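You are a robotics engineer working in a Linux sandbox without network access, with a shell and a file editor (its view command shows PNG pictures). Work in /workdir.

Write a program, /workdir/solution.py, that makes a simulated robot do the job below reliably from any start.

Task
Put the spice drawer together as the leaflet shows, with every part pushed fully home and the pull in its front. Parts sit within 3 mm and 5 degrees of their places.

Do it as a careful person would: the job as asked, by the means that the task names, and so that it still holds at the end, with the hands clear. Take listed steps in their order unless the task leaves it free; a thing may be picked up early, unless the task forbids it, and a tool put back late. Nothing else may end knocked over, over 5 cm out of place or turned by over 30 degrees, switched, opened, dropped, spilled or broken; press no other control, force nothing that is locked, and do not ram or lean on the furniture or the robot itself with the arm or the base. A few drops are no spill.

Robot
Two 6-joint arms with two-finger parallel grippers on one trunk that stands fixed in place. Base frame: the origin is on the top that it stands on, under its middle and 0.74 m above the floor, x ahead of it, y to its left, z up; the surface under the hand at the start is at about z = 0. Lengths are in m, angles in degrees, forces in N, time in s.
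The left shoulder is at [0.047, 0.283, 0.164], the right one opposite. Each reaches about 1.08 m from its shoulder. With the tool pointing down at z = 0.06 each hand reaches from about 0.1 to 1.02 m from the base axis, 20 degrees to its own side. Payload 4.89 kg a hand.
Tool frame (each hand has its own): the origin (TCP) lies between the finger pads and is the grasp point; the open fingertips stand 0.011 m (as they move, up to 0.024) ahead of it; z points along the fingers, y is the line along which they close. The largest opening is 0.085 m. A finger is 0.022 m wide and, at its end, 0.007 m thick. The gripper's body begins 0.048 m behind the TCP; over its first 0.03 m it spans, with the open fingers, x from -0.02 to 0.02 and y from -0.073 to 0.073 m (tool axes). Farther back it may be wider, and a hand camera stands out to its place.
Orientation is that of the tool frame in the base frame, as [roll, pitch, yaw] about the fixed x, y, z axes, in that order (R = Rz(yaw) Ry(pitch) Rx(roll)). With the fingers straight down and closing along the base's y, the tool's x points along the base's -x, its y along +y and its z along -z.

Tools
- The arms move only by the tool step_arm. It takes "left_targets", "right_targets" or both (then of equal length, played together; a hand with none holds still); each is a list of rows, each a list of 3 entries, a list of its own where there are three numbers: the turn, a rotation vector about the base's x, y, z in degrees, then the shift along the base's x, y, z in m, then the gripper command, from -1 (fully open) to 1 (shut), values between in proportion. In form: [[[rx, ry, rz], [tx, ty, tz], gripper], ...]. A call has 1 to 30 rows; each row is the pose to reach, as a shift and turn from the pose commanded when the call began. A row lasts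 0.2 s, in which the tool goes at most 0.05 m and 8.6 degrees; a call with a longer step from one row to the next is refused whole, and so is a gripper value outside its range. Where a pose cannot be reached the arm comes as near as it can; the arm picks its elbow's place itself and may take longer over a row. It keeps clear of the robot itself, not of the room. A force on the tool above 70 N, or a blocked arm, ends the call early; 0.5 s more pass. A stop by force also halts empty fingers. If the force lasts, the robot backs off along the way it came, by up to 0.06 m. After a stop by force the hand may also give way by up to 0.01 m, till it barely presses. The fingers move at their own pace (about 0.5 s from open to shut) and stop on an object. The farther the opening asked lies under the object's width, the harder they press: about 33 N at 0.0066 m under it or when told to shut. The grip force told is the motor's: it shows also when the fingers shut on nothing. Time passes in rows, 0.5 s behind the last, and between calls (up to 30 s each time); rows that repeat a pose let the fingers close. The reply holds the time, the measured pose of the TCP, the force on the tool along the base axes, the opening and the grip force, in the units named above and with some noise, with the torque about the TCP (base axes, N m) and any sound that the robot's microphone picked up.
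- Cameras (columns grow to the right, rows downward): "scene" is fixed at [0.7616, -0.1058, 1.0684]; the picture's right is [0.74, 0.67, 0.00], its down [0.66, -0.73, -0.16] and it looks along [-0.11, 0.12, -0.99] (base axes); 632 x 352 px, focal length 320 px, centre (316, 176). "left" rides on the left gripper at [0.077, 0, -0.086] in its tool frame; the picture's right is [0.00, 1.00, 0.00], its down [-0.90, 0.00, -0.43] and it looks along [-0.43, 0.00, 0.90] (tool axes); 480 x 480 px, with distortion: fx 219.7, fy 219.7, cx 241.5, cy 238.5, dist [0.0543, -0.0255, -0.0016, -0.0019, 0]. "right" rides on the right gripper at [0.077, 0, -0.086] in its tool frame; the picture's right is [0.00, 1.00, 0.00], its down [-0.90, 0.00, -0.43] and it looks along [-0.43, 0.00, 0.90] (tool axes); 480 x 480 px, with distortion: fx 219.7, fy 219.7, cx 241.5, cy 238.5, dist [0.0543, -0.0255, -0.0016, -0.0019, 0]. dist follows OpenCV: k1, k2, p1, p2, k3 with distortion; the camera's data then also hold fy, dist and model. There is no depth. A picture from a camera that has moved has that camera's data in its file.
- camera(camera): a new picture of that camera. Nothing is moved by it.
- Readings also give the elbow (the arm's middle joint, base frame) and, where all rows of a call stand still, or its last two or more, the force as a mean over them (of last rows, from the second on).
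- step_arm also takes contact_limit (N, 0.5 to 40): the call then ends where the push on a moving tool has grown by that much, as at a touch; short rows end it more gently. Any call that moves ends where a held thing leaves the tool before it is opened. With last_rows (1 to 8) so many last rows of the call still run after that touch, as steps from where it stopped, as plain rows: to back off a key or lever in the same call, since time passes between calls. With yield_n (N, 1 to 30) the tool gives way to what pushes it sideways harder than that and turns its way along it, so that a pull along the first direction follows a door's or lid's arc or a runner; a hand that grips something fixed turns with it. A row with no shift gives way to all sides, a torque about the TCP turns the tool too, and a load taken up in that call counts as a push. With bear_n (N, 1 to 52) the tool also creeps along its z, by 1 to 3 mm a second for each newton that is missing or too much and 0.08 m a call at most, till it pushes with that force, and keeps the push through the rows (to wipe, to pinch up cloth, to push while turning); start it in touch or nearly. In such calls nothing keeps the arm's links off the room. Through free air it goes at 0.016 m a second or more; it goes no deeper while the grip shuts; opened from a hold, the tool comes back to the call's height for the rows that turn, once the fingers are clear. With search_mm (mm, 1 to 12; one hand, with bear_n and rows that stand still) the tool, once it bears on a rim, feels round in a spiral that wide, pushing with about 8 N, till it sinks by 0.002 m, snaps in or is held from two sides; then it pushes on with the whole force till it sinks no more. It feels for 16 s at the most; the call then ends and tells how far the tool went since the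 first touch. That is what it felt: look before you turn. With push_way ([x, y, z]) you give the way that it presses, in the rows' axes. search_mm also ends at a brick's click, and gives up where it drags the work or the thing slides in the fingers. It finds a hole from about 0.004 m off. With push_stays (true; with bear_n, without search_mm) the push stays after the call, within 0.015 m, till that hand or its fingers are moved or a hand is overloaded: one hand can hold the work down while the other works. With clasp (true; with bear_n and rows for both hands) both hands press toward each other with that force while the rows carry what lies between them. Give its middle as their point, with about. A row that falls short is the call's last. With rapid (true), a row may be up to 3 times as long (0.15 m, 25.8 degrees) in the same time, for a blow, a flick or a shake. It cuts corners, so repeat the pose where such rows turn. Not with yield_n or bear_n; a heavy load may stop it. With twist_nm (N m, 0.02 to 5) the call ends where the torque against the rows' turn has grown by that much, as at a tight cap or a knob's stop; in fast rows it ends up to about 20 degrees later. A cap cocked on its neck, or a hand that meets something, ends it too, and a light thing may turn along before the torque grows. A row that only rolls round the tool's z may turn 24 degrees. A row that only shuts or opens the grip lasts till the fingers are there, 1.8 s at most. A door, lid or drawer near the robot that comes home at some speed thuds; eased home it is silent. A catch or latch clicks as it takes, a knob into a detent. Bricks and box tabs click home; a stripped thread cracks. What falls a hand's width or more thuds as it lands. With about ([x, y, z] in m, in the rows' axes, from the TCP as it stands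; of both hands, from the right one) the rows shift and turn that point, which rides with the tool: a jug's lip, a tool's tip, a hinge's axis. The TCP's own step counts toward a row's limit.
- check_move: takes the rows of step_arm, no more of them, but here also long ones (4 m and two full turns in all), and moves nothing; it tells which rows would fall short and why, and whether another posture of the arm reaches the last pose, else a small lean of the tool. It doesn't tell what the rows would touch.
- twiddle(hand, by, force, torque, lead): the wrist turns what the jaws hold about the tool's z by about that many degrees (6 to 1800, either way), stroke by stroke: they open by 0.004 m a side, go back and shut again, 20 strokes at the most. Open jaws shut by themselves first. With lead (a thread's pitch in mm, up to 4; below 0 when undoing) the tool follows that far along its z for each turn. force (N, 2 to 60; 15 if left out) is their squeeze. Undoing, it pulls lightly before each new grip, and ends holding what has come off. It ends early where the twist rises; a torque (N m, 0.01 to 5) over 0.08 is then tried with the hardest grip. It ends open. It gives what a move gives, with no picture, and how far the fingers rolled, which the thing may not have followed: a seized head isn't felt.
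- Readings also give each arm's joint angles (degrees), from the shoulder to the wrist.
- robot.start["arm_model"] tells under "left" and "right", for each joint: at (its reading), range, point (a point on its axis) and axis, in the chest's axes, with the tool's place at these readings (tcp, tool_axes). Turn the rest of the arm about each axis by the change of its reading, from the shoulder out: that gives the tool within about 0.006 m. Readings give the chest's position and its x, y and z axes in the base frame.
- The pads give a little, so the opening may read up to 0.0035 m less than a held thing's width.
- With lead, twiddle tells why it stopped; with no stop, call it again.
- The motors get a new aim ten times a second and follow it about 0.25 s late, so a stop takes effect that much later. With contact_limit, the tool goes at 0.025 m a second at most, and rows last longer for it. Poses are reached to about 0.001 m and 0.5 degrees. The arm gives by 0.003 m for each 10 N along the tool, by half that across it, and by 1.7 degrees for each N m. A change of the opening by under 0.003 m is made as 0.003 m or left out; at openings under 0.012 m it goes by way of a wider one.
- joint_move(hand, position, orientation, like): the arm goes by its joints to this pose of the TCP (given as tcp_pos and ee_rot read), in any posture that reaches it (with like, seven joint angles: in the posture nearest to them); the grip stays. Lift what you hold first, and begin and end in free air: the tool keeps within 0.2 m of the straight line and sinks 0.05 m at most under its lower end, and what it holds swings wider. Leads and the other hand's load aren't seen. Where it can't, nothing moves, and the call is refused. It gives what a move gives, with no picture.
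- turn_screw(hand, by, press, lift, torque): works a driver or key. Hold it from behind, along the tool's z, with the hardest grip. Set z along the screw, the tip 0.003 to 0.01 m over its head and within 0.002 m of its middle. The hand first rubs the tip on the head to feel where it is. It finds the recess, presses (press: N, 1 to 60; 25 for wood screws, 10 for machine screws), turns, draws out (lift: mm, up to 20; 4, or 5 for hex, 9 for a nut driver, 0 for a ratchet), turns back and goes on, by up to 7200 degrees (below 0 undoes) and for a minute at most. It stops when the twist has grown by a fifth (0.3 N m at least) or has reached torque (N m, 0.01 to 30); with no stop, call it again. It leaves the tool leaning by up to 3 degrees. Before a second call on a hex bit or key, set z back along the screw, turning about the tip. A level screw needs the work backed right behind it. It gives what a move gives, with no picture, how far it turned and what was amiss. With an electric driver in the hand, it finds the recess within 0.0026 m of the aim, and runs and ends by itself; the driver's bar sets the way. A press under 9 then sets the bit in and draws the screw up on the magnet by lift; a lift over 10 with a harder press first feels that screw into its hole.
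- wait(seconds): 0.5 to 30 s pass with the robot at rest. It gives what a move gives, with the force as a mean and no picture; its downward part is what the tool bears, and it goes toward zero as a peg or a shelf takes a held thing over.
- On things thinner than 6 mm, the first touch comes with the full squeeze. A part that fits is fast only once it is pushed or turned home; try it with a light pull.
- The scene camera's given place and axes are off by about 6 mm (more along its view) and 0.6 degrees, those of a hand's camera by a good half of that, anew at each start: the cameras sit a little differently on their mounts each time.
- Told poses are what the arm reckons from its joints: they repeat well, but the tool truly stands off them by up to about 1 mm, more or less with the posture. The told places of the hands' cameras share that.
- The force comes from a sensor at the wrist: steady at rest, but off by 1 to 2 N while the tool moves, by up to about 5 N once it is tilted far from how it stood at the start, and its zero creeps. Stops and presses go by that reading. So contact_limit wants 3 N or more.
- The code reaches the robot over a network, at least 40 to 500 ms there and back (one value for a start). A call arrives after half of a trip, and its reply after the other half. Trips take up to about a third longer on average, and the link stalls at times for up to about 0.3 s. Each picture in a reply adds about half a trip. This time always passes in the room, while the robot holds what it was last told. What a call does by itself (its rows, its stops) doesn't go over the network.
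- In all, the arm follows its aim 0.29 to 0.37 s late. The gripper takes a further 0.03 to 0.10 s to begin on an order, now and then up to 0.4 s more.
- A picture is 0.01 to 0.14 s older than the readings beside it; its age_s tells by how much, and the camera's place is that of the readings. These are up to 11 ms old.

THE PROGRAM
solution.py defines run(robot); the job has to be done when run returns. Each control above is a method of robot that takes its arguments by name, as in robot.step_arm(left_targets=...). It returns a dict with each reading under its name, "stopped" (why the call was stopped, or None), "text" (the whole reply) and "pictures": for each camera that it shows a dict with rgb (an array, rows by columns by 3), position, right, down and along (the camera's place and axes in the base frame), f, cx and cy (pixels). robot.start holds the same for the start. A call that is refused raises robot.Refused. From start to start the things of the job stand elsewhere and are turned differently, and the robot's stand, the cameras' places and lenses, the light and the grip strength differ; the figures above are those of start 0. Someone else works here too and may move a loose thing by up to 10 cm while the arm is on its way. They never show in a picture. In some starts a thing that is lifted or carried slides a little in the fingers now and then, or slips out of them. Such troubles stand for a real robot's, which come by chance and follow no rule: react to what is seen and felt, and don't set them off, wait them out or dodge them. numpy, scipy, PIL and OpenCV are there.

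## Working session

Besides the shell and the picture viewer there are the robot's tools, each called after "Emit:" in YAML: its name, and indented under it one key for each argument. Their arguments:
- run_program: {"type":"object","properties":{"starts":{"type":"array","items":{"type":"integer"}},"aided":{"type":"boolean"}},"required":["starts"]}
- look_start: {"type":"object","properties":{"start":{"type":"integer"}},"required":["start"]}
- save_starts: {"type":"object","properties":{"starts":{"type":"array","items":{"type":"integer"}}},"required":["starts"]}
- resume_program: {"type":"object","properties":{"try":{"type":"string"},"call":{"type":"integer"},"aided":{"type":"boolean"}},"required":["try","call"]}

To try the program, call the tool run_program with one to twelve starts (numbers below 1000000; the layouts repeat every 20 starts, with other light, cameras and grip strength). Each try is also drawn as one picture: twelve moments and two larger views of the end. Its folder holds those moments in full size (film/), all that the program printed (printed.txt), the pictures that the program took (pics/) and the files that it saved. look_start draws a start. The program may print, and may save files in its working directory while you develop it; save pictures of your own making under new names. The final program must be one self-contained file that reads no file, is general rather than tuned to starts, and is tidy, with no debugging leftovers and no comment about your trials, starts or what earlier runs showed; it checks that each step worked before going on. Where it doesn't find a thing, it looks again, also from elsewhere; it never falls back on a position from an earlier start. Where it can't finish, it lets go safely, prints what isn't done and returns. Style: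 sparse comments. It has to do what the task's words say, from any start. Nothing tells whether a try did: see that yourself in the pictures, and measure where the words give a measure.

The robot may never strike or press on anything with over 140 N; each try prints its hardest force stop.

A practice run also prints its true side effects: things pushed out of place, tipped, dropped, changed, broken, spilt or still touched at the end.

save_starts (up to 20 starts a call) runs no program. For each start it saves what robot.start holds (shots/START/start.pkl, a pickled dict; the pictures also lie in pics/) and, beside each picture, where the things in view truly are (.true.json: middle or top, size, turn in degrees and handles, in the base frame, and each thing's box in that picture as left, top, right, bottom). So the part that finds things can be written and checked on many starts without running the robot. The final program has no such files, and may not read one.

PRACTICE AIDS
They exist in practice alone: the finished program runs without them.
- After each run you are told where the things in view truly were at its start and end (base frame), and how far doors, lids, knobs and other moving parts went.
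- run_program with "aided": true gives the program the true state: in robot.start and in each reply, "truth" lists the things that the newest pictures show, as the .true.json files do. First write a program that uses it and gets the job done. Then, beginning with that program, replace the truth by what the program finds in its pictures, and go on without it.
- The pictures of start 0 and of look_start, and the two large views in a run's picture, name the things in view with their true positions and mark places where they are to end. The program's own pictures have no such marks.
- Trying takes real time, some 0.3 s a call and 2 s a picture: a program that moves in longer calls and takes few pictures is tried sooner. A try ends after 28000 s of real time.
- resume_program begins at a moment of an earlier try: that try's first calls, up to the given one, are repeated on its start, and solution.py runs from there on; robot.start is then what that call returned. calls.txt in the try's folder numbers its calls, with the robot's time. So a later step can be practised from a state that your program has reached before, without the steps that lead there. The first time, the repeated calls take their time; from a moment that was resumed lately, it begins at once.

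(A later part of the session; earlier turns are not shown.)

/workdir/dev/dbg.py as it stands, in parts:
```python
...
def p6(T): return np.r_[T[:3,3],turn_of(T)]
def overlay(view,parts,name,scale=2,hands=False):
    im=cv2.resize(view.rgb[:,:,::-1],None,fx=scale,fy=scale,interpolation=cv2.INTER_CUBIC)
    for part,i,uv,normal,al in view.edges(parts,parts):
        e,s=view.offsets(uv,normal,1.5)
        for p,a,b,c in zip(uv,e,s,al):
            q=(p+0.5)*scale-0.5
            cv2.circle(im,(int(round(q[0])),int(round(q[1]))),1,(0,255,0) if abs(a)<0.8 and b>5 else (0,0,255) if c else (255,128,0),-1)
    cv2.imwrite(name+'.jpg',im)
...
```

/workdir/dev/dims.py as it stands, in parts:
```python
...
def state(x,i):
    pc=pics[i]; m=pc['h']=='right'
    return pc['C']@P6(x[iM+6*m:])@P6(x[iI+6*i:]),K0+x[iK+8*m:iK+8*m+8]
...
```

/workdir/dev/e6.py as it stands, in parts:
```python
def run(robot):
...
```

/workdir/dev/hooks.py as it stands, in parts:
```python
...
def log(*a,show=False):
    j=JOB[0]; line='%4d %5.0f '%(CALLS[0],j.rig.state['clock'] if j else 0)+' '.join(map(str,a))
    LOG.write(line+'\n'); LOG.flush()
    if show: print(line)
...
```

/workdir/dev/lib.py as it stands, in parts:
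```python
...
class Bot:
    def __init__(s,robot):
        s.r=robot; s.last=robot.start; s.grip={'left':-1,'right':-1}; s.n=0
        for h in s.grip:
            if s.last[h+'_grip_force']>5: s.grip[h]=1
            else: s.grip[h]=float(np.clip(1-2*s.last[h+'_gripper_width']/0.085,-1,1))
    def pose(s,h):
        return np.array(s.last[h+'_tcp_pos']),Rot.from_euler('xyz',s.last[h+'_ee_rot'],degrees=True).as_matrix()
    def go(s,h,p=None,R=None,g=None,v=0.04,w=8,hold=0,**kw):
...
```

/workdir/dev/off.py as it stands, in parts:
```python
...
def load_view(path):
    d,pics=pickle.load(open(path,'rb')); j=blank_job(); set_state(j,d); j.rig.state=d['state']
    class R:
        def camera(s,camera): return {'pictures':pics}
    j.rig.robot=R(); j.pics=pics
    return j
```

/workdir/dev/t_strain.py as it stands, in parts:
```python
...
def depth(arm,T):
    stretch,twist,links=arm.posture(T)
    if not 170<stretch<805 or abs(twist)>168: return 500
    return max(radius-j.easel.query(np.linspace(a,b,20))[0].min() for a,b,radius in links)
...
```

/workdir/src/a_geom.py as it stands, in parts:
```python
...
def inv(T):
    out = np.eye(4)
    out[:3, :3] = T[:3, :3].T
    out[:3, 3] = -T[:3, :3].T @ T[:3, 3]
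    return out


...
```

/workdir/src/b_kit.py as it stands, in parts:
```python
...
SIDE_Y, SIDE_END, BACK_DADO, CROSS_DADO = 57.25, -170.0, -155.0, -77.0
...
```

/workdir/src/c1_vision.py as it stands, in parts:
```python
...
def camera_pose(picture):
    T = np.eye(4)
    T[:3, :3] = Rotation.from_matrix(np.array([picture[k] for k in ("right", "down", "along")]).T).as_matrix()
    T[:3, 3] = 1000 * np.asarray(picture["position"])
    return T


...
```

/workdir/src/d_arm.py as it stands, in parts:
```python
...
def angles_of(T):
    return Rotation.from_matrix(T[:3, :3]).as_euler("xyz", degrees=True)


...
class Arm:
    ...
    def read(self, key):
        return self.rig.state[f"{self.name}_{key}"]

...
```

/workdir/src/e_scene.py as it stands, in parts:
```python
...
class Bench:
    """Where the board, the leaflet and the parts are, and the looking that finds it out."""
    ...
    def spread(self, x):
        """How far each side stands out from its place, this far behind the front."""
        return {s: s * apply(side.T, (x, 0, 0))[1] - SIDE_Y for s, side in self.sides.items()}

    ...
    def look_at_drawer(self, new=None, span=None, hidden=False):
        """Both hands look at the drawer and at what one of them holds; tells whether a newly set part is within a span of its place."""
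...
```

Emit:
run_program:
  starts: [212,213,214,215,216,218]
  aided: true

```text
start 212: the program ran to its end; ended at 681 s after 294 calls; force stops 0; side effects: none; picture: runs/064_start212/film.png
truly, at the start (base frame, m): left drawer side middle [0.471, -0.115, 0.035], turned 90.0 degrees; right drawer side middle [0.471, 0.205, 0.035], turned 90.0 degrees; cedar bottom slat middle [0.405, -0.255, 0.021], turned 93.0 degrees; cedar bottom slat middle [0.49, -0.255, 0.021], turned 88.0 degrees; cedar bottom slat middle [0.575, -0.255, 0.021], turned 92.0 degrees; ash drawer back middle [0.39, 0.335, 0.035], turned 90.0 degrees; long cherry divider middle [0.45, 0.345, 0.027], turned 90.0 degrees; short cherry divider middle [0.51, 0.335, 0.027], turned 90.0 degrees; turned beech pull middle [0.599, 0.301, 0.022], turned 90.0 degrees; walnut drawer front middle [0.564, 0.045, 0.038], turned 90.0 degrees; spice drawer kit board middle [0.5, 0.045, 0.011], turned 90.0 degrees; spice drawer leaflet middle [0.182, 0.109, 0.133], turned 96.0 degrees
truly, at the end (base frame, m): left drawer side middle [0.478, -0.012, 0.035], turned 91.0 degrees; right drawer side middle [0.477, 0.103, 0.035], turned 90.0 degrees; cedar bottom slat middle [0.436, 0.045, 0.017], turned 90.0 degrees; cedar bottom slat middle [0.532, 0.046, 0.017], turned 90.0 degrees; cedar bottom slat middle [0.484, 0.045, 0.017], turned 90.0 degrees; ash drawer back middle [0.406, 0.046, 0.035], turned 90.0 degrees; long cherry divider middle [0.483, 0.046, 0.038], turned 0.0 degrees; short cherry divider middle [0.483, 0.046, 0.038], turned 90.0 degrees; turned beech pull middle [0.582, 0.047, 0.04], turned 93.0 degrees
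done [0.65 0.38]

start 213: the program ran to its end; ended at 708 s after 336 calls; force stops 0; side effects: none; picture: runs/064_start213/film.png
truly, at the start (base frame, m): left drawer side middle [0.521, -0.065, 0.035], turned 90.0 degrees; right drawer side middle [0.521, 0.255, 0.035], turned 90.0 degrees; cedar bottom slat middle [0.455, -0.205, 0.021], turned 93.0 degrees; cedar bottom slat middle [0.54, -0.205, 0.021], turned 88.0 degrees; cedar bottom slat middle [0.625, -0.205, 0.021], turned 92.0 degrees; ash drawer back middle [0.44, 0.385, 0.035], turned 90.0 degrees; long cherry divider middle [0.5, 0.395, 0.027], turned 90.0 degrees; short cherry divider middle [0.56, 0.385, 0.027], turned 90.0 degrees; turned beech pull middle [0.649, 0.351, 0.022], turned 90.0 degrees; walnut drawer front middle [0.614, 0.095, 0.038], turned 90.0 degrees; spice drawer kit board middle [0.55, 0.095, 0.011], turned 90.0 degrees; spice drawer leaflet middle [0.215, 0.003, 0.133], turned 78.0 degrees
truly, at the end (base frame, m): left drawer side middle [0.527, 0.041, 0.035], turned 89.0 degrees; right drawer side middle [0.529, 0.155, 0.035], turned 88.0 degrees; cedar bottom slat middle [0.486, 0.099, 0.017], turned 88.0 degrees; cedar bottom slat middle [0.583, 0.097, 0.017], turned 88.0 degrees; cedar bottom slat middle [0.535, 0.098, 0.017], turned 88.0 degrees; ash drawer back middle [0.457, 0.1, 0.035], turned 89.0 degrees; long cherry divider middle [0.534, 0.098, 0.038], turned -1.0 degrees; short cherry divider middle [0.534, 0.098, 0.038], turned -91.0 degrees; turned beech pull middle [0.633, 0.096, 0.04], turned 89.0 degrees
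done [0.21 0.07]

start 214: the program ran to its end; ended at 648 s after 268 calls; force stops 0; side effects: none; picture: runs/064_start214/film.png
truly, at the start (base frame, m): left drawer side middle [0.521, -0.115, 0.035], turned 90.0 degrees; right drawer side middle [0.521, 0.205, 0.035], turned 90.0 degrees; cedar bottom slat middle [0.455, -0.255, 0.021], turned 93.0 degrees; cedar bottom slat middle [0.54, -0.255, 0.021], turned 88.0 degrees; cedar bottom slat middle [0.625, -0.255, 0.021], turned 92.0 degrees; ash drawer back middle [0.44, 0.335, 0.035], turned 90.0 degrees; long cherry divider middle [0.5, 0.345, 0.027], turned 90.0 degrees; short cherry divider middle [0.56, 0.335, 0.027], turned 90.0 degrees; turned beech pull middle [0.649, 0.301, 0.022], turned 90.0 degrees; walnut drawer front middle [0.614, 0.045, 0.038], turned 90.0 degrees; spice drawer kit board middle [0.55, 0.045, 0.011], turned 90.0 degrees; spice drawer leaflet middle [0.236, 0.02, 0.133], turned 85.0 degrees
truly, at the end (base frame, m): left drawer side middle [0.527, -0.012, 0.035], turned 91.0 degrees; right drawer side middle [0.527, 0.102, 0.035], turned 90.0 degrees; cedar bottom slat middle [0.582, 0.046, 0.017], turned 90.0 degrees; cedar bottom slat middle [0.534, 0.045, 0.017], turned 90.0 degrees; cedar bottom slat middle [0.485, 0.045, 0.017], turned 90.0 degrees; ash drawer back middle [0.456, 0.044, 0.035], turned 90.0 degrees; long cherry divider middle [0.534, 0.045, 0.038], turned 1.0 degrees; short cherry divider middle [0.534, 0.045, 0.038], turned -90.0 degrees; turned beech pull middle [0.632, 0.046, 0.04], turned 91.0 degrees
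done [0.01 0.28]

start 215: the program ran to its end; ended at 673 s after 287 calls; force stops 0; side effects: none; picture: runs/064_start215/film.png
truly, at the start (base frame, m): left drawer side middle [0.521, -0.115, 0.035], turned 90.0 degrees; right drawer side middle [0.521, 0.205, 0.035], turned 90.0 degrees; cedar bottom slat middle [0.455, -0.255, 0.021], turned 93.0 degrees; cedar bottom slat middle [0.54, -0.255, 0.021], turned 88.0 degrees; cedar bottom slat middle [0.625, -0.255, 0.021], turned 92.0 degrees; ash drawer back middle [0.44, 0.335, 0.035], turned 90.0 degrees; long cherry divider middle [0.5, 0.345, 0.027], turned 90.0 degrees; short cherry divider middle [0.56, 0.335, 0.027], turned 90.0 degrees; turned beech pull middle [0.649, 0.301, 0.022], turned 90.0 degrees; walnut drawer front middle [0.614, 0.045, 0.038], turned 90.0 degrees; spice drawer kit board middle [0.55, 0.045, 0.011], turned 90.0 degrees
truly, at the end (base frame, m): left drawer side middle [0.524, -0.01, 0.035], turned 89.0 degrees; right drawer side middle [0.527, 0.103, 0.035], turned 89.0 degrees; cedar bottom slat middle [0.484, 0.048, 0.017], turned 89.0 degrees; cedar bottom slat middle [0.58, 0.045, 0.017], turned 89.0 degrees; cedar bottom slat middle [0.532, 0.046, 0.017], turned 89.0 degrees; ash drawer back middle [0.454, 0.048, 0.035], turned 89.0 degrees; long cherry divider middle [0.532, 0.046, 0.038], turned -1.0 degrees; short cherry divider middle [0.532, 0.047, 0.038], turned -91.0 degrees; turned beech pull middle [0.63, 0.044, 0.04], turned 89.0 degrees
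done [-0.13  0.08]

start 216: the program ran to its end; ended at 759 s after 332 calls; force stops 0; side effects: none; picture: runs/064_start216/film.png
truly, at the start (base frame, m): left drawer side middle [0.521, -0.115, 0.035], turned 90.0 degrees; right drawer side middle [0.521, 0.205, 0.035], turned 90.0 degrees; cedar bottom slat middle [0.455, -0.255, 0.021], turned 93.0 degrees; cedar bottom slat middle [0.54, -0.255, 0.021], turned 88.0 degrees; cedar bottom slat middle [0.625, -0.255, 0.021], turned 92.0 degrees; ash drawer back middle [0.44, 0.335, 0.035], turned 90.0 degrees; long cherry divider middle [0.5, 0.345, 0.027], turned 90.0 degrees; short cherry divider middle [0.56, 0.335, 0.027], turned 90.0 degrees; turned beech pull middle [0.649, 0.301, 0.022], turned 90.0 degrees; walnut drawer front middle [0.614, 0.045, 0.038], turned 90.0 degrees; spice drawer kit board middle [0.55, 0.045, 0.011], turned 90.0 degrees; spice drawer leaflet middle [0.208, 0.013, 0.133], turned 105.0 degrees
truly, at the end (base frame, m): left drawer side middle [0.518, -0.022, 0.035], turned 95.0 degrees; right drawer side middle [0.508, 0.093, 0.035], turned 95.0 degrees; cedar bottom slat middle [0.472, 0.031, 0.017], turned 95.0 degrees; cedar bottom slat middle [0.567, 0.04, 0.017], turned 95.0 degrees; cedar bottom slat middle [0.52, 0.036, 0.017], turned 95.0 degrees; ash drawer back middle [0.442, 0.029, 0.035], turned 95.0 degrees; long cherry divider middle [0.519, 0.036, 0.038], turned 5.0 degrees; short cherry divider middle [0.52, 0.035, 0.038], turned -85.0 degrees; turned beech pull middle [0.617, 0.045, 0.04], turned 95.0 degrees
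 125   302 TROUBLE the drawer is not as it was
done [0.3  0.79]

start 218: the program ran to its end; ended at 598 s after 276 calls; force stops 0; side effects: none; picture: runs/064_start218/film.png
truly, at the start (base frame, m): left drawer side middle [0.521, -0.115, 0.035], turned 90.0 degrees; right drawer side middle [0.521, 0.205, 0.035], turned 90.0 degrees; cedar bottom slat middle [0.455, -0.255, 0.021], turned 93.0 degrees; cedar bottom slat middle [0.54, -0.255, 0.021], turned 88.0 degrees; cedar bottom slat middle [0.625, -0.255, 0.021], turned 92.0 degrees; ash drawer back middle [0.44, 0.335, 0.035], turned 90.0 degrees; long cherry divider middle [0.5, 0.345, 0.027], turned 90.0 degrees; short cherry divider middle [0.56, 0.335, 0.027], turned 90.0 degrees; turned beech pull middle [0.649, 0.301, 0.022], turned 90.0 degrees; walnut drawer front middle [0.614, 0.045, 0.038], turned 90.0 degrees; spice drawer kit board middle [0.55, 0.045, 0.011], turned 90.0 degrees; spice drawer leaflet middle [0.207, -0.016, 0.133], turned 86.0 degrees
truly, at the end (base frame, m): left drawer side middle [0.524, -0.01, 0.035], turned 89.0 degrees; right drawer side middle [0.525, 0.104, 0.035], turned 89.0 degrees; cedar bottom slat middle [0.531, 0.047, 0.017], turned 89.0 degrees; cedar bottom slat middle [0.579, 0.046, 0.017], turned 89.0 degrees; cedar bottom slat middle [0.483, 0.047, 0.017], turned 89.0 degrees; ash drawer back middle [0.453, 0.048, 0.035], turned 89.0 degrees; long cherry divider middle [0.531, 0.047, 0.038], turned -1.0 degrees; short cherry divider middle [0.531, 0.047, 0.038], turned -91.0 degrees; turned beech pull middle [0.629, 0.046, 0.04], turned 90.0 degrees
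done [-0.21  0.27]
```

```bash
cd /workdir; cp bak/solution_063.py solution.py; grep -n "TROUBLE" runs/064_start216/log.txt; awk '$1>=108 && $1<=127' runs/064_start216/log.txt | cut -c1-220 | head -60; ls runs/064_start216/*.png | head -60 | tr '\n' ' '
```

```text
198: 125   302 TROUBLE the drawer is not as it was
 108   258 look 21 front 0.89/359 | right side 0.87/593 | left side 0.88/489 | first slat 0.34/75
 108   258        front [62.56 -0.53  9.11 -0.01 -0.04  2.84]
 108   258        right side [-0.02 -0.03  0.01  0.04  0.02 -0.17]
 108   258        left side [-0.11  0.01 -0.03 -0.19 -0.06 -0.41]
 108   258        first slat [ 1.41  0.01  0.01 -0.03  0.02  0.5 ]
 108   258 CHOOSE second slat right [  -0.     -0.     18.6  -127.28  127.28    0.  ] 48 24 False strain 0
 109   264    l 16  at [330.  239.7 640.5] lag [ 0.  -0.3  0.5] F [ 0.4 -0.4 -0.4] M [ 0.06  0.06 -0.01] w 25.9 
 110   269    r 18  at [ 625.  -256.    90.6] lag [ 0.   0.  -0.4] F [-0.4  0.4 -0.3] M [-0.07 -0.04  0.01] w 72.1 
 111   269 look 22 second slat 0.97/137
 111   269        second slat [  73.83 -298.43   18.03   -0.14    0.04    1.97]
 112   270    r 1  at [ 625.  -253.9   82.2] lag [0.  0.1 0.2] F [-0.1  0.7  0.7] M [-0.11 -0.03  0.02] w 72.1 
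 113   273    r 10 {'contact_limit': 6} at [ 625.1 -253.8   37. ] lag [0.1 0.2 0. ] F [-0.6  0.6  0.2] M [-0.09 -0.08  0.01] w 72.1 
 114   275    r 1  at [ 625.1 -253.8   37. ] lag [0.1 0.2 0. ] F [-0.9  0.5  0.1] M [-0.1  -0.12  0.02] w 47.9 
 115   275 TRUE cedar bottom slat [ 625. -255.   37.] yaw 92.0 tilt 0
 115   276    r 2  at [ 625.2 -254.    52.5] lag [ 0.2  0.  -0.5] F [-0.7  0.9 -0.2] M [-0.14 -0.09 -0.01] w 47.9  part [  78.04 -298.3    19.15   -0.12    0.08   -0.87]
 116   276 TRUE cedar bottom slat [401.  34. 134.] yaw 93.0 tilt 0
 116   279    r 13  at [401.3  35.3 149.5] lag [-0.7  0.3 -0.5] F [-0.4  0.4  0.3] M [-0.05 -0.05 -0.01] w 47.9  part [-131.76    1.46  115.91   -0.13    0.08    0.03]
 117   279 TRUE cedar bottom slat [402.  34.  21.] yaw 93.0 tilt 0
 117   284    r 12 {'contact_limit': 15} at [402.1  35.4  36.8] lag [ 0.1  0.4 -0.2] F [-0.5  1.2  0.6] M [-0.19 -0.08  0.  ] w 47.9  part [-130.87    1.49    3.21   -0.13    0.08   -0.07]
 118   290    l 20  at [497.8 139.6 109.1] lag [-0.2 -0.4  0.1] F [0.4 2.  0.1] M [-0.19  0.05 -0.04] w 0.0 
 120   290 look 23 front 0.80/49 | right side 0.72/181 | left side 0.77/442 | first slat 0.75/49 | second slat 0.76/248
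 120   290        front [61.4   0.04  9.08 -0.04 -0.09  2.96]
 120   290        right side [-0.21 -0.5   0.04 -0.29  0.   -0.22]
 120   290        left side [-0.02 -0.23 -0.04 -0.07 -0.05 -0.47]
 120   290        first slat [ 1.18 -0.01 -0.01 -0.03  0.04  1.28]
 120   290        second slat ('in hand', array([ 0.01,  0.03, -0.11, -0.01, -0.05,  0.11]))
 121   294    l 13  at [683.8  98.7 150.3] lag [-0.2 -0.3  0.3] F [-1.3  0.7  0.6] M [-0.07 -0.16  0.09] w 0.0 
 122   300    l 13 {'contact_limit': 15} at [645.9  55.3  40.4] lag [-0.1  0.3  0.4] F [-1.1  1.   1. ] M [-0.04 -0.15  0.13] w 0.0 
 123   302    l 6  at [638.3  53.   40.6] lag [0.3 0.  0.6] F [0.5 1.4 2.6] M [ 0.   -0.01  0.04] w 0.0 
 125   302 look 24 front 0.45/163 | right side 0.69/120 | left side 0.38/270 | first slat 0.00/14 | second slat 0.82/148
 125   302        front [57.91 -1.76  9.18 -0.05 -0.07  2.57]
 125   302        right side [ 0.03  0.34  0.05 -0.09  0.06  0.28]
 125   302        left side [-0.09  0.04 -0.02  0.04 -0.02 -0.24]
 125   302        first slat [ 0.94 -0.03  0.01  0.02  0.02  0.33]
 125   302        second slat ('in hand', array([ 0.15, -0.02, -0.24, -0.11, -0.11,  0.15]))
 125   302 TROUBLE the drawer is not as it was
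 125   302 SAVED s125
 125   302 INSTALL second slat 1
 126   308    l 21  at [329.6 239.6 639.8] lag [-0.4 -0.4 -0.2] F [ 0.2 -0.8  0.2] M [ 0.1   0.04 -0.02] w 0.0 
 127   308 TRUE cedar bottom slat [402.  34.  37.] yaw 93.0 tilt 0
 127   309    r 2  at [401.7  35.1  52.8] lag [-0.3  0.1 -0.2] F [-0.2  0.6 -0.4] M [-0.09 -0.02 -0.01] w 47.9  part [-127.09    0.45   20.28    0.02    0.22    0.24]
runs/064_start216/film.png 
```

```bash
cd /workdir; ls runs/064_start216 | grep v024; python3 - <<'EOF'
import cv2, glob, numpy as np
fs=sorted(glob.glob('/workdir/runs/064_start216/v024_*'))
print(fs)
ims=[cv2.resize(cv2.imread(f),(900,900)) for f in fs]
cv2.imwrite('/workdir/v/o216.png',np.hstack(ims))
EOF
```

```text
v024.pkl
v024_left.jpg
v024_right.jpg
['/workdir/runs/064_start216/v024_left.jpg', '/workdir/runs/064_start216/v024_right.jpg']
```

View /workdir/v/o216.png

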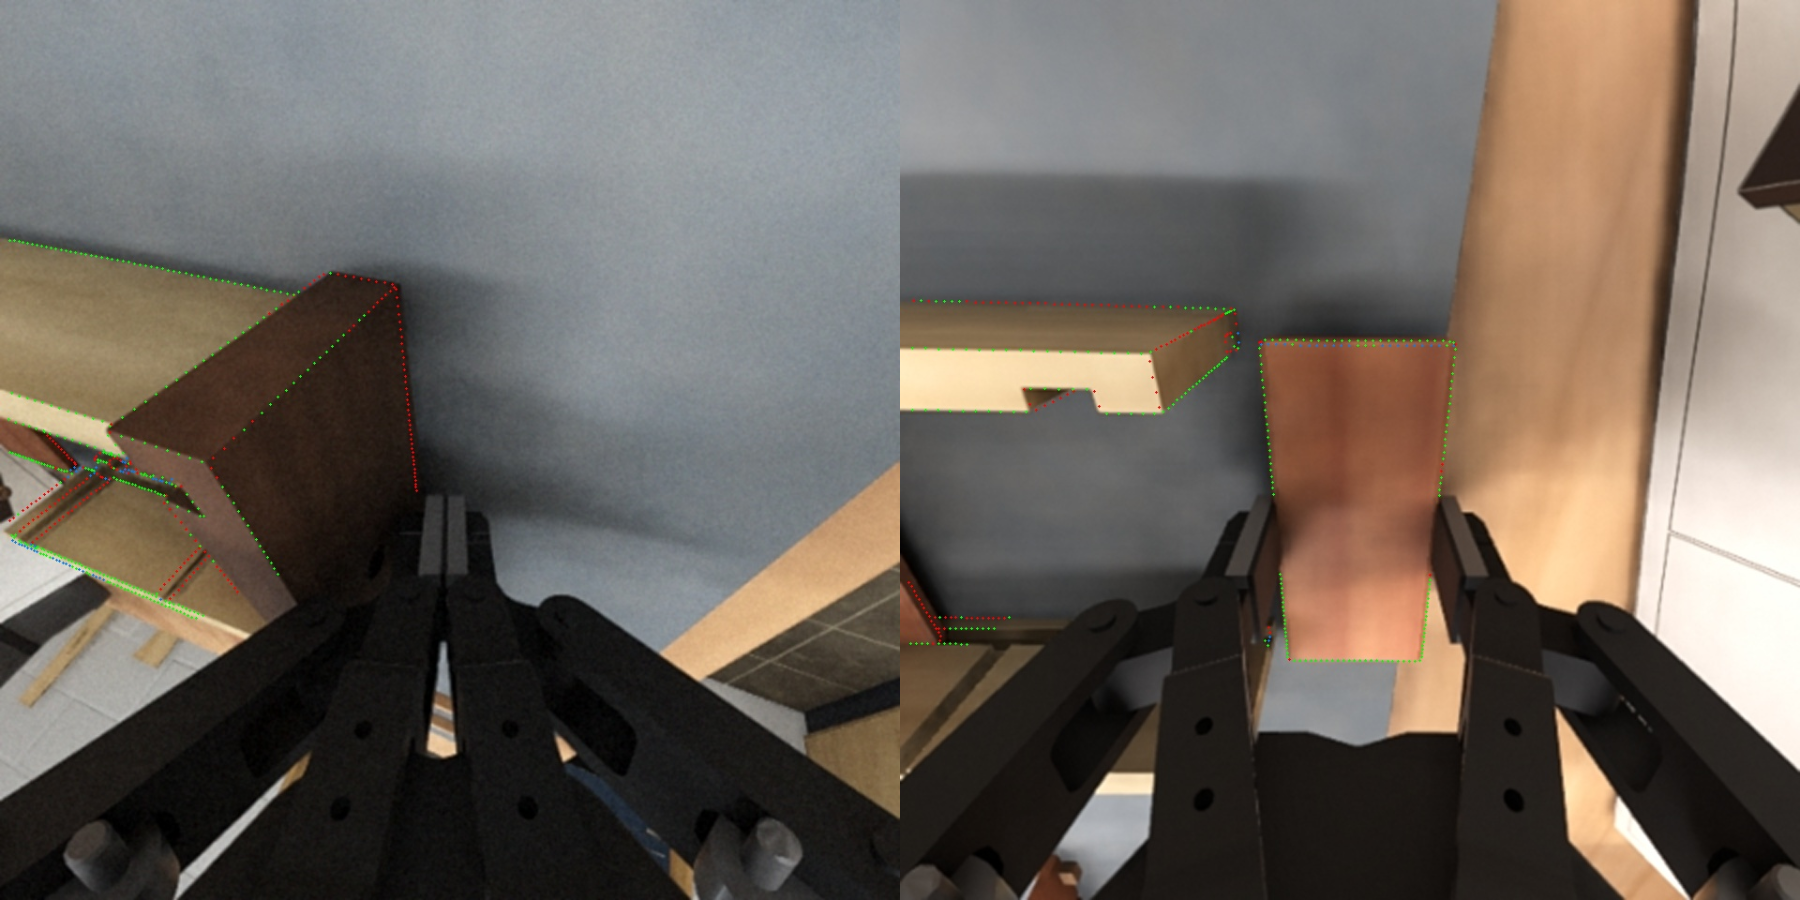

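```bash
cd /workdir; cat > /tmp/sh.py <<'EOF'
import glob, re, numpy as np, collections
rows=[]
for f in sorted(glob.glob('runs/05[0-9]_*/log.txt')+glob.glob('runs/06[0-9]_*/log.txt')):
    L=open(f).read().splitlines()
    for n,l in enumerate(L):
        m=re.match(r'\s*(\d+)\s+\d+ look (\d+) (front .*)',l)
        if not m: continue
        q={a:(float(b),int(c)) for a,b,c in re.findall(r'([a-z ]+?) (\d\.\d\d)/(\d+)',m.group(3).replace('| ',''))}
        q={k.strip():v for k,v in q.items()}
        body=[x for x in L[n+1:n+14]]
        held=[]; tr=''
        for x in body:
            if x[11:18].strip()=='' :
                if 'in hand' in x: held.append(x[18:].split(" ('")[0])
            else:
                tr=x[11:] if 'TROUBLE' in x else ''; break
        ks=[k for k in ('front','right side','left side') if k in q and k not in held]
        s,c=np.array([q[k] for k in ks]).T
        rows.append((s@c/max(c.sum(),1), s[c>60].min() if (c>60).any() else 1, f[5:-8], m.group(2), tr, held, {k:q[k] for k in held if k in q}))
rows.sort(key=lambda r:r[0])
print(len(rows)); print(np.round(np.percentile([r[0] for r in rows],[0.1,0.5,1,5,25,50]),2))
for r in rows[:32]: print('%.2f %.2f'%r[:2],*r[2:6])
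print('--- held')
h=sorted(((v[0],v[1],k,r[2],r[3],r[4]) for r in rows for k,v in r[6].items() if k!='pull'))
print(len(h), np.round(np.percentile([x[0] for x in h],[0.1,0.5,1,5,25,50]),2))
for x in h[:30]: print(*x)
EOF
python3 /tmp/sh.py
```

```text
1677
[0.61 0.68 0.71 0.77 0.83 0.87]
0.47 0.38 064_start216 24 TROUBLE the drawer is not as it was ['second slat']
0.60 0.53 061_start187 30  ['first slat']
0.61 0.55 061_start186 20  []
0.63 0.55 055_start145 26  ['second slat']
0.63 0.56 062_start176 31  ['first slat']
0.65 0.43 055_start145 17  ['first slat']
0.66 0.59 055_start145 45  ['third slat']
0.66 0.53 062_start171 57  []
0.68 0.49 064_start216 17  ['first slat']
0.68 0.60 050_start134 3  ['pull']
0.68 0.58 055_start145 46  ['third slat']
0.68 0.59 051_start134 3  ['pull']
0.68 0.56 061_start184 27  ['third slat']
0.70 0.59 061_start186 39  ['third slat']
0.70 0.58 064_start216 36  ['second slat']
0.71 0.65 061_start192 39  ['third slat']
0.71 0.61 062_start175 36  ['second slat']
0.71 0.52 062_start176 40  ['second slat']
0.71 0.70 061_start184 21  ['second slat']
0.71 0.59 061_start186 40  ['third slat']
0.71 0.52 055_start146 51  ['third slat']
0.72 0.62 061_start185 57  ['first slat']
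0.72 0.67 055_start139 26  ['first slat']
0.72 0.66 061_start184 22  ['second slat']
0.73 0.66 061_start187 51  ['third slat']
0.73 0.64 055_start141 27  ['first slat']
0.73 0.72 062_start169 33  ['second slat']
0.73 0.66 062_start164 43  ['second slat']
0.73 0.59 061_start195 62  ['third slat']
0.74 0.71 062_start169 38  ['third slat']
0.74 0.69 061_start187 70  []
0.74 0.47 061_start195 38  ['first slat']
--- held
793 [0.24 0.35 0.52 0.65 0.8  0.86]
0.11 234 long divider 055_start144 169 TROUBLE the long divider has slid in the fingers
0.27 494 left side 056_start174 22 TROUBLE the left side has slid in the fingers
0.28 211 long divider 055_start152 99 TROUBLE the long divider has slid in the fingers
0.32 194 long divider 055_start144 158 TROUBLE the long divider has slid in the fingers
0.35 298 long divider 055_start152 156 TROUBLE the long divider has slid in the fingers
0.48 218 short divider 061_start189 49 TROUBLE the short divider has slid in the fingers
0.48 231 long divider 055_start144 146 TROUBLE the long divider has slid in the fingers
0.51 385 left side 064_start215 14 
0.52 239 short divider 055_start143 39 
0.52 457 left side 055_start141 22 
0.53 197 long divider 055_start144 145 
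0.54 281 long divider 055_start152 155 
0.54 301 long divider 055_start144 157 
0.55 155 third slat 061_start191 60 
0.55 222 short divider 055_start143 38 
0.55 247 second slat 056_start170 21 
0.56 384 left side 062_start167 31 
0.58 89 third slat 062_start164 60 
0.59 132 third slat 056_start163 28 
0.59 455 right side 062_start164 10 TROUBLE the right side has slid in the fingers
0.6 96 third slat 061_start186 40 
0.6 250 third slat 062_start199 32 
0.61 248 third slat 055_start143 27 
0.61 250 third slat 056_start174 47 
0.62 246 third slat 056_start170 26 
0.62 248 first slat 056_start170 16 
0.62 248 first slat 061_start186 16 
0.62 248 third slat 062_start175 44 
0.62 250 third slat 062_start173 48 
0.62 256 long divider 056_start179 57 
```

```bash
cd /workdir; cat dev/dbg.py | head -90; cat dev/t_look.py | head -40; cat dev/off.py | head -40; cat runs/063_start214/pics/126_right.json; for s in 213 214 215 218; do echo == $s; grep " look " runs/064_start$s/log.txt | cut -c1-60,200-  | awk '{printf "%s:%s ", $1,$4}'; echo; grep "INSTALL" runs/064_start$s/log.txt | tr '\n' ';'; echo; done
```

```text
import pickle, traceback, os
np.set_printoptions(precision=2,suppress=True,linewidth=200)
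def p6(T): return np.r_[T[:3,3],turn_of(T)]
def overlay(view,parts,name,scale=2,hands=False):
    im=cv2.resize(view.rgb[:,:,::-1],None,fx=scale,fy=scale,interpolation=cv2.INTER_CUBIC)
    for part,i,uv,normal,al in view.edges(parts,parts):
        e,s=view.offsets(uv,normal,1.5)
        for p,a,b,c in zip(uv,e,s,al):
            q=(p+0.5)*scale-0.5
            cv2.circle(im,(int(round(q[0])),int(round(q[1]))),1,(0,255,0) if abs(a)<0.8 and b>5 else (0,0,255) if c else (255,128,0),-1)
    cv2.imwrite(name+'.jpg',im)
def job_state(j):
    return dict(arms=[(a.mount,a.seat.T@a.mount,a.command,a.aim,a.error,a.foot,getattr(a.held,'name',None)) for a in j.arms],
        parts=[(p.T,p.known,getattr(p.parent,'name',None)) for p in j.parts],board=j.board.T,leaflet=j.leaflet.T,
        grasps=[p.grasp for p in j.parts],sources=[p.source for p in j.parts],stands=[p.stand for p in j.parts],tints=[p.tint for p in j.parts],more=[(a.adrift,0,a.held_width) for a in j.arms],extra={k:v for k,v in vars(j).items() if k in ('site','stands')},state={k:v for k,v in j.rig.state.items() if k not in('pictures','truth')})
def set_state(j,d):
    by={x.name:x for x in j.parts+j.arms}
    for a,m in zip(j.arms,d['arms']):
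        a.mount,M,a.command,a.aim,a.error,a.foot=m[:6]; a.seat.T=M@inv(a.mount); a.held=by.get(m[6])
    for a,m in zip(j.arms,d.get('more',[])): a.adrift,a.centre,a.held_width=(*m,getattr(a.held,'thickness',0))[:3]
    for p,g in zip(j.parts,d.get('grasps',[])): p.grasp=g
    for p,g in zip(j.parts,d.get('sources',[])): p.source=g
    for p,g in zip(j.parts,d.get('stands',[])): p.stand=g
    for p,g in zip(j.parts,d.get('tints',[])): p.tint=g
    for p,(T,k,par) in zip(j.parts,d['parts']): p.T,p.known,p.parent=T,k,by.get(par)
    j.board.T,j.leaflet.T=d['board'],d['leaflet']; j.easel=cKDTree(apply(j.leaflet.T,EASEL)); vars(j).update(d['extra'])
class Fake:
    def __init__(s,start): s.start=start
def blank_job():
    return Job(Fake(pickle.load(open('/workdir/shots/0/start.pkl','rb'))))
def extra(rig): return [l[:150] for l in rig.state['text'].split('\n') if not l.startswith(('left_','right_','chest','clock')) and 'joints allow' not in l]
exec(open('/workdir/dev/off.py').read())
_r=Bench.refine
def refine(j,views,wanted,*a):
    met=_r(j,views,wanted,*a); j.met,j.vs=met,views; return met
Bench.refine=refine
for f in sys.argv[1:]:
    f,*name=f.split(':'); j=load_view('runs/'+f+'.pkl'); t=time.time()
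    part=[p for p in j.parts if name and p.name.startswith(name[0])]
    try:
        if len(j.pics)==1:
            arm=[a for a in j.arms if a.name in j.pics][0]; j.look_at_loose(arm,part[0]); print(p6(inv(j.board.T)@part[0].T))
        else: j.look_at_drawer(*([part[0],eval(name[1])] if part else []))
    except Trouble as e: print(e)
    print(f,'%.1fs'%(time.time()-t),' | '.join('%s %.2f/%d'%(p.name[:7],*q) for p,q in j.met.items()))
    for a in j.arms:
        if a.held: print('  hand',p6(a.held.T@a.held.grasp))
    for v in j.vs: overlay(v,j.known,'v/%s_%s'%(f.split('/')[1],v.arm.name))
import glob,pickle,json,time,sys
for f in sorted(glob.glob('/workdir/src/*.py')): exec(compile(open(f).read(),f,'exec'))
exec(open('/workdir/dev/dbg.py').read())
def start_of(n): return pickle.load(open(f'/workdir/shots/{n}/start.pkl','rb'))
def truth_of(n):
    out={}
    for f in glob.glob(f'/workdir/shots/{n}/pics/*.true.json'):
        for t in json.load(open(f))['things']: out[t['name']]=t
    return out
def load_view(path):
    d,pics=pickle.load(open(path,'rb')); j=blank_job(); set_state(j,d); j.rig.state=d['state']
    class R:
        def camera(s,camera): return {'pictures':pics}
    j.rig.robot=R(); j.pics=pics
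    return j
{"position": [0.4003, -0.0078, 0.1978], "right": [0.0181, 0.9998, -0.0014], "down": [0.9036, -0.0158, 0.428], "along": [0.4279, -0.0089, -0.9038], "f": 219.7, "cx": 241.5, "cy": 238.5, "fy": 219.7, "dist": [0.0543, -0.0255, -0.0016, -0.0019, 0], "model": "radial", "age_s": 0.125}== 213
26:9 34:10 40:11 54:12 59:13 67:14 77:15 81:16 88:17 91:18 100:19 105:20 109:21 119:22 122:23 131:24 136:25 140:26 149:27 152:28 161:29 166:30 170:31 178:32 185:33 193:34 201:35 205:36 213:37 223:38 226:39 234:40 240:41 250:42 256:43 263:44 268:45 275:46 278:47 287:48 292:49 296:50 307:51 312:52 316:53 323:54 327:55 334:56 
  23    56 INSTALL right side 0;  54   134 INSTALL left side 0;  77   174 INSTALL first slat 0; 119   263 INSTALL second slat 0; 149   329 INSTALL third slat 0; 178   393 INSTALL back 0; 201   434 INSTALL long divider 0; 223   479 INSTALL short divider 0; 275   577 INSTALL pull 0; 307   643 INSTALL finish 0;
== 214
26:9 34:10 44:11 47:12 55:13 65:14 68:15 77:16 82:17 86:18 96:19 99:20 108:21 113:22 117:23 126:24 129:25 138:26 143:27 147:28 155:29 160:30 167:31 170:32 178:33 186:34 190:35 198:36 208:37 211:38 219:39 229:40 232:41 241:42 246:43 250:44 261:45 266:46 
  23    60 INSTALL right side 0;  44   129 INSTALL left side 0;  65   171 INSTALL first slat 0;  96   247 INSTALL second slat 0; 126   318 INSTALL third slat 0; 155   387 INSTALL back 0; 186   453 INSTALL long divider 0; 208   501 INSTALL short divider 0; 229   549 INSTALL pull 0; 261   621 INSTALL finish 0;
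== 215
26:9 34:10 42:11 52:12 55:13 63:14 73:15 77:16 84:17 87:18 96:19 101:20 105:21 115:22 118:23 127:24 132:25 136:26 145:27 148:28 157:29 162:30 166:31 174:32 178:33 186:34 194:35 198:36 206:37 216:38 219:39 227:40 237:41 240:42 249:43 254:44 258:45 269:46 274:47 278:48 285:49 
  23    60 INSTALL right side 0;  52   140 INSTALL left side 0;  73   181 INSTALL first slat 0; 115   277 INSTALL second slat 0; 145   348 INSTALL third slat 0; 174   415 INSTALL back 0; 194   456 INSTALL long divider 0; 216   505 INSTALL short divider 0; 237   552 INSTALL pull 0; 269   624 INSTALL finish 0;
== 218
26:9 34:10 44:11 47:12 55:13 63:14 73:15 76:16 85:17 90:18 94:19 104:20 107:21 116:22 121:23 125:24 134:25 137:26 146:27 151:28 155:29 163:30 167:31 175:32 183:33 187:34 195:35 205:36 208:37 216:38 226:39 229:40 238:41 243:42 247:43 258:44 263:45 267:46 274:47 
  23    55 INSTALL right side 0;  44   120 INSTALL left side 0;  73   168 INSTALL first slat 0; 104   237 INSTALL second slat 0; 134   301 INSTALL third slat 0; 163   362 INSTALL back 0; 183   400 INSTALL long divider 0; 205   444 INSTALL short divider 0; 226   487 INSTALL pull 0; 258   554 INSTALL finish 0;
```

```bash
cd /workdir; cat > dev/t_replay.py <<'EOF'
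exec(open('/workdir/dev/off.py').read())
_r=Bench.refine
def refine(j,views,wanted,*a):
    met=_r(j,views,wanted,*a); j.met,j.vs=met,views; return met
Bench.refine=refine
def pic(run,n,name):
    f=f'/workdir/runs/{run}/pics/{n:03d}_{name}'
    d=json.load(open(f+'.json')); d['rgb']=cv2.imread(f+'.png')[:,:,::-1].copy(); return d
def replay(state,run,steps):
    j=load_view('/workdir/runs/'+state+'.pkl')
    for nl,nr,widths,new in steps:
        for a,n,w in zip(j.arms,(nl,nr),widths):
            j.pics[a.name]=pic(run,n,a.name); T=camera_pose(j.pics[a.name])@inv(a.mount)
            j.rig.state[a.name+'_tcp_pos']=T[:3,3]/1000; j.rig.state[a.name+'_ee_rot']=angles_of(T)
            if w is not None: j.rig.state[a.name+'_gripper_width']=w/1000
        tr=''
        try: j.look_at_drawer(*([j.parts[new[0]],new[1]] if new else []))
        except Trouble as e: tr=e
        print(run,nl,'age',[j.pics[a.name]['age_s'] for a in j.arms],' | '.join('%s %.2f/%d'%(p.name[:7],*q) for p,q in j.met.items()),'front',p6(inv(j.board.T)@j.front.T),'TROUBLE' if tr else '',tr)
        for a in j.arms:
            if a.held: print('     hand',p6(a.held.T@a.held.grasp),'depth %.1f'%j.depth(a.held),'spread',j.spread(SIDE_END))
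        for v in j.vs: overlay(v,j.known,'/workdir/v/rp_%s_%d_%s'%(run[-3:],nl,v.arm.name))
N=(None,None)
replay('064_start214/v019','063_start214',[(120,121,N,(3,(15,0,0,0,0,0))),(125,126,(0,30),None)])
replay('064_start215/v019','063_start215',[(98,99,N,None),(104,105,N,None),(108,109,N,None)])
replay('064_start213/v029','063_start213',[(n,n+1,N,None) for n in (184,189,194,197,201,205)])
replay('064_start218/v035','063_start218',[(230,231,N,None)])
replay('064_start216/v016','063_start216',[(109,110,N,None),(115,116,N,None)])
EOF
python3 dev/t_replay.py
```

```text
063_start214 120 age [0.117, 0.109] front 0.94/396 | right s 0.82/316 | left si 0.91/613 | first s 0.99/46 front [66.83  0.44  9.33 -0.    0.   -0.81]  
063_start214 125 age [0.133, 0.125] front 0.98/125 | right s 0.85/430 | left si 0.93/261 | first s 0.99/44 front [67.54 -0.66  9.27  0.06  0.02 -0.94]  
063_start215 98 age [0.097, 0.116] front 0.82/65 | right s 0.87/195 | left si 0.79/430 | first s 0.93/248 front [63.86  0.73  9.22  0.01  0.02 -0.49]  
     hand [-0.46 -0.12  0.85 -0.54  0.18  0.02] depth -18.0 spread {1: np.float64(-0.1110006882758725), -1: np.float64(-0.6028106460947029)}
063_start215 104 age [0.112, 0.107] front 0.91/159 | right s 0.92/172 | left si 0.81/424 | first s 0.92/140 front [62.97  0.89  9.24  0.04 -0.05 -0.71]  
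     hand [-0.78 -0.21  1.02 -0.73  0.3   0.02] depth -17.6 spread {1: np.float64(-1.0075240671831267), -1: np.float64(0.9304832304839508)}
063_start215 108 age [0.118, 0.104] front 0.94/181 | right s 0.90/169 | left si 0.81/391 | first s 0.84/113 front [63.78  0.91  9.28  0.02 -0.11 -1.42] TROUBLE the first slat has slid in the fingers
     hand [-1.53  2.28  0.02  6.8   0.04  0.01] depth 31.7 spread {1: np.float64(-0.15293652080437425), -1: np.float64(2.3383431104189825)}
063_start213 184 age [0.043, 0.038] front 0.84/50 | right s 0.78/156 | left si 0.79/382 | first s 0.00/0 | second  0.65/112 | third s 0.88/246 front [66.7  -1.08  9.08 -0.06  0.06 -1.4 ]  
     hand [ 0.1   0.3  -0.15  0.22 -0.08 -0.04] depth -16.4 spread {1: np.float64(-0.41475605893455736), -1: np.float64(1.890549326683285)}
063_start213 189 age [0.048, 0.027] front 0.84/149 | right s 0.96/123 | left si 0.89/407 | first s 0.00/0 | second  0.99/86 | third s 0.92/173 front [65.69 -0.01  9.11  0.04  0.01 -1.75]  
     hand [-0.01  0.26  0.01 -0.09 -0.11 -0.11] depth -16.2 spread {1: np.float64(-1.4852856441702187), -1: np.float64(4.030778297645483)}
063_start213 194 age [0.023, 0.042] front 0.77/152 | right s 0.81/163 | left si 0.89/360 | first s 0.00/0 | second  0.86/100 | third s 0.88/136 front [67.24 -0.26  9.14  0.03  0.04 -2.77]  
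     hand [ 0.18  0.33 -0.09  0.17 -0.18 -0.06] depth 33.8 spread {1: np.float64(-3.3283389834032135), -1: np.float64(7.174729187103807)}
063_start213 197 age [0.024, 0.036] front 0.81/151 | right s 0.95/121 | left si 0.86/413 | first s 0.00/0 | second  0.98/84 | third s 0.89/179 front [66.97 -0.42  9.11  0.01  0.03 -2.8 ]  
     hand [ 0.03  0.37 -0.03  0.2  -0.11 -0.07] depth -12.2 spread {1: np.float64(-2.2422487280129317), -1: np.float64(6.157048065548281)}
063_start213 201 age [0.039, 0.024] front 0.87/150 | right s 0.88/157 | left si 0.90/363 | first s 0.00/0 | second  0.84/97 | third s 0.92/124 front [66.99 -0.46  9.16  0.03  0.04 -2.89]  
     hand [ 0.28  0.33 -0.14  0.13 -0.19 -0.07] depth 33.4 spread {1: np.float64(-2.154678927319857), -1: np.float64(6.147119964096731)}
063_start213 205 age [0.033, 0.042] front 0.84/190 | right s 0.87/97 | left si 0.87/404 | first s 0.00/0 | second  0.98/93 | third s 0.94/151 front [46.48  0.72  9.12  0.04  0.05 -3.01]  
     hand [ 0.22  0.34 -0.04  0.1  -0.25 -0.03] depth 8.7 spread {1: np.float64(-1.5779178859052934), -1: np.float64(5.398814547358867)}
063_start218 230 age [0.015, 0.03] front 0.82/240 | right s 0.72/368 | left si 0.92/520 | first s 0.84/45 | second  0.71/8 | third s 0.66/51 | back 0.89/102 | long di 0.90/288 front [71.27 -0.3   8.94 -0.01 -0.04 -1.47] TROUBLE the long divider has slid in the fingers
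     hand [ 0.54 -0.   17.    0.01 -0.94 -0.16] depth -inf spread {1: np.float64(-0.2755073534368506), -1: np.float64(0.8179385320179691)}
063_start216 109 age [0.083, 0.08] front 0.80/69 | right s 0.89/181 | left si 0.69/452 | first s 0.92/248 front [64.47 -0.18  9.12 -0.06 -0.04 -0.2 ]  
     hand [ 0.14 -0.09 -0.1  -0.31  0.14 -0.03] depth -inf spread {1: np.float64(0.2488322499475828), -1: np.float64(-0.311256286441818)}
063_start216 115 age [0.087, 0.104] front 0.35/159 | right s 0.98/122 | left si 0.65/262 | first s 0.88/152 front [60.28 -0.4   9.17 -0.02 -0.13  0.77] TROUBLE the drawer is not as it was
     hand [ 0.21 -0.08 -0.01 -0.28 -0.04  0.03] depth -inf spread {1: np.float64(2.0496193210874694), -1: np.float64(-2.4143473515278657)}
```

```bash
cd /workdir; cat src/*.py > solution.py; cmp solution.py bak/solution_063.py && cmp solution.py runs/063_start212/solution.py && echo "final build in place"
```

```text
final build in place
```

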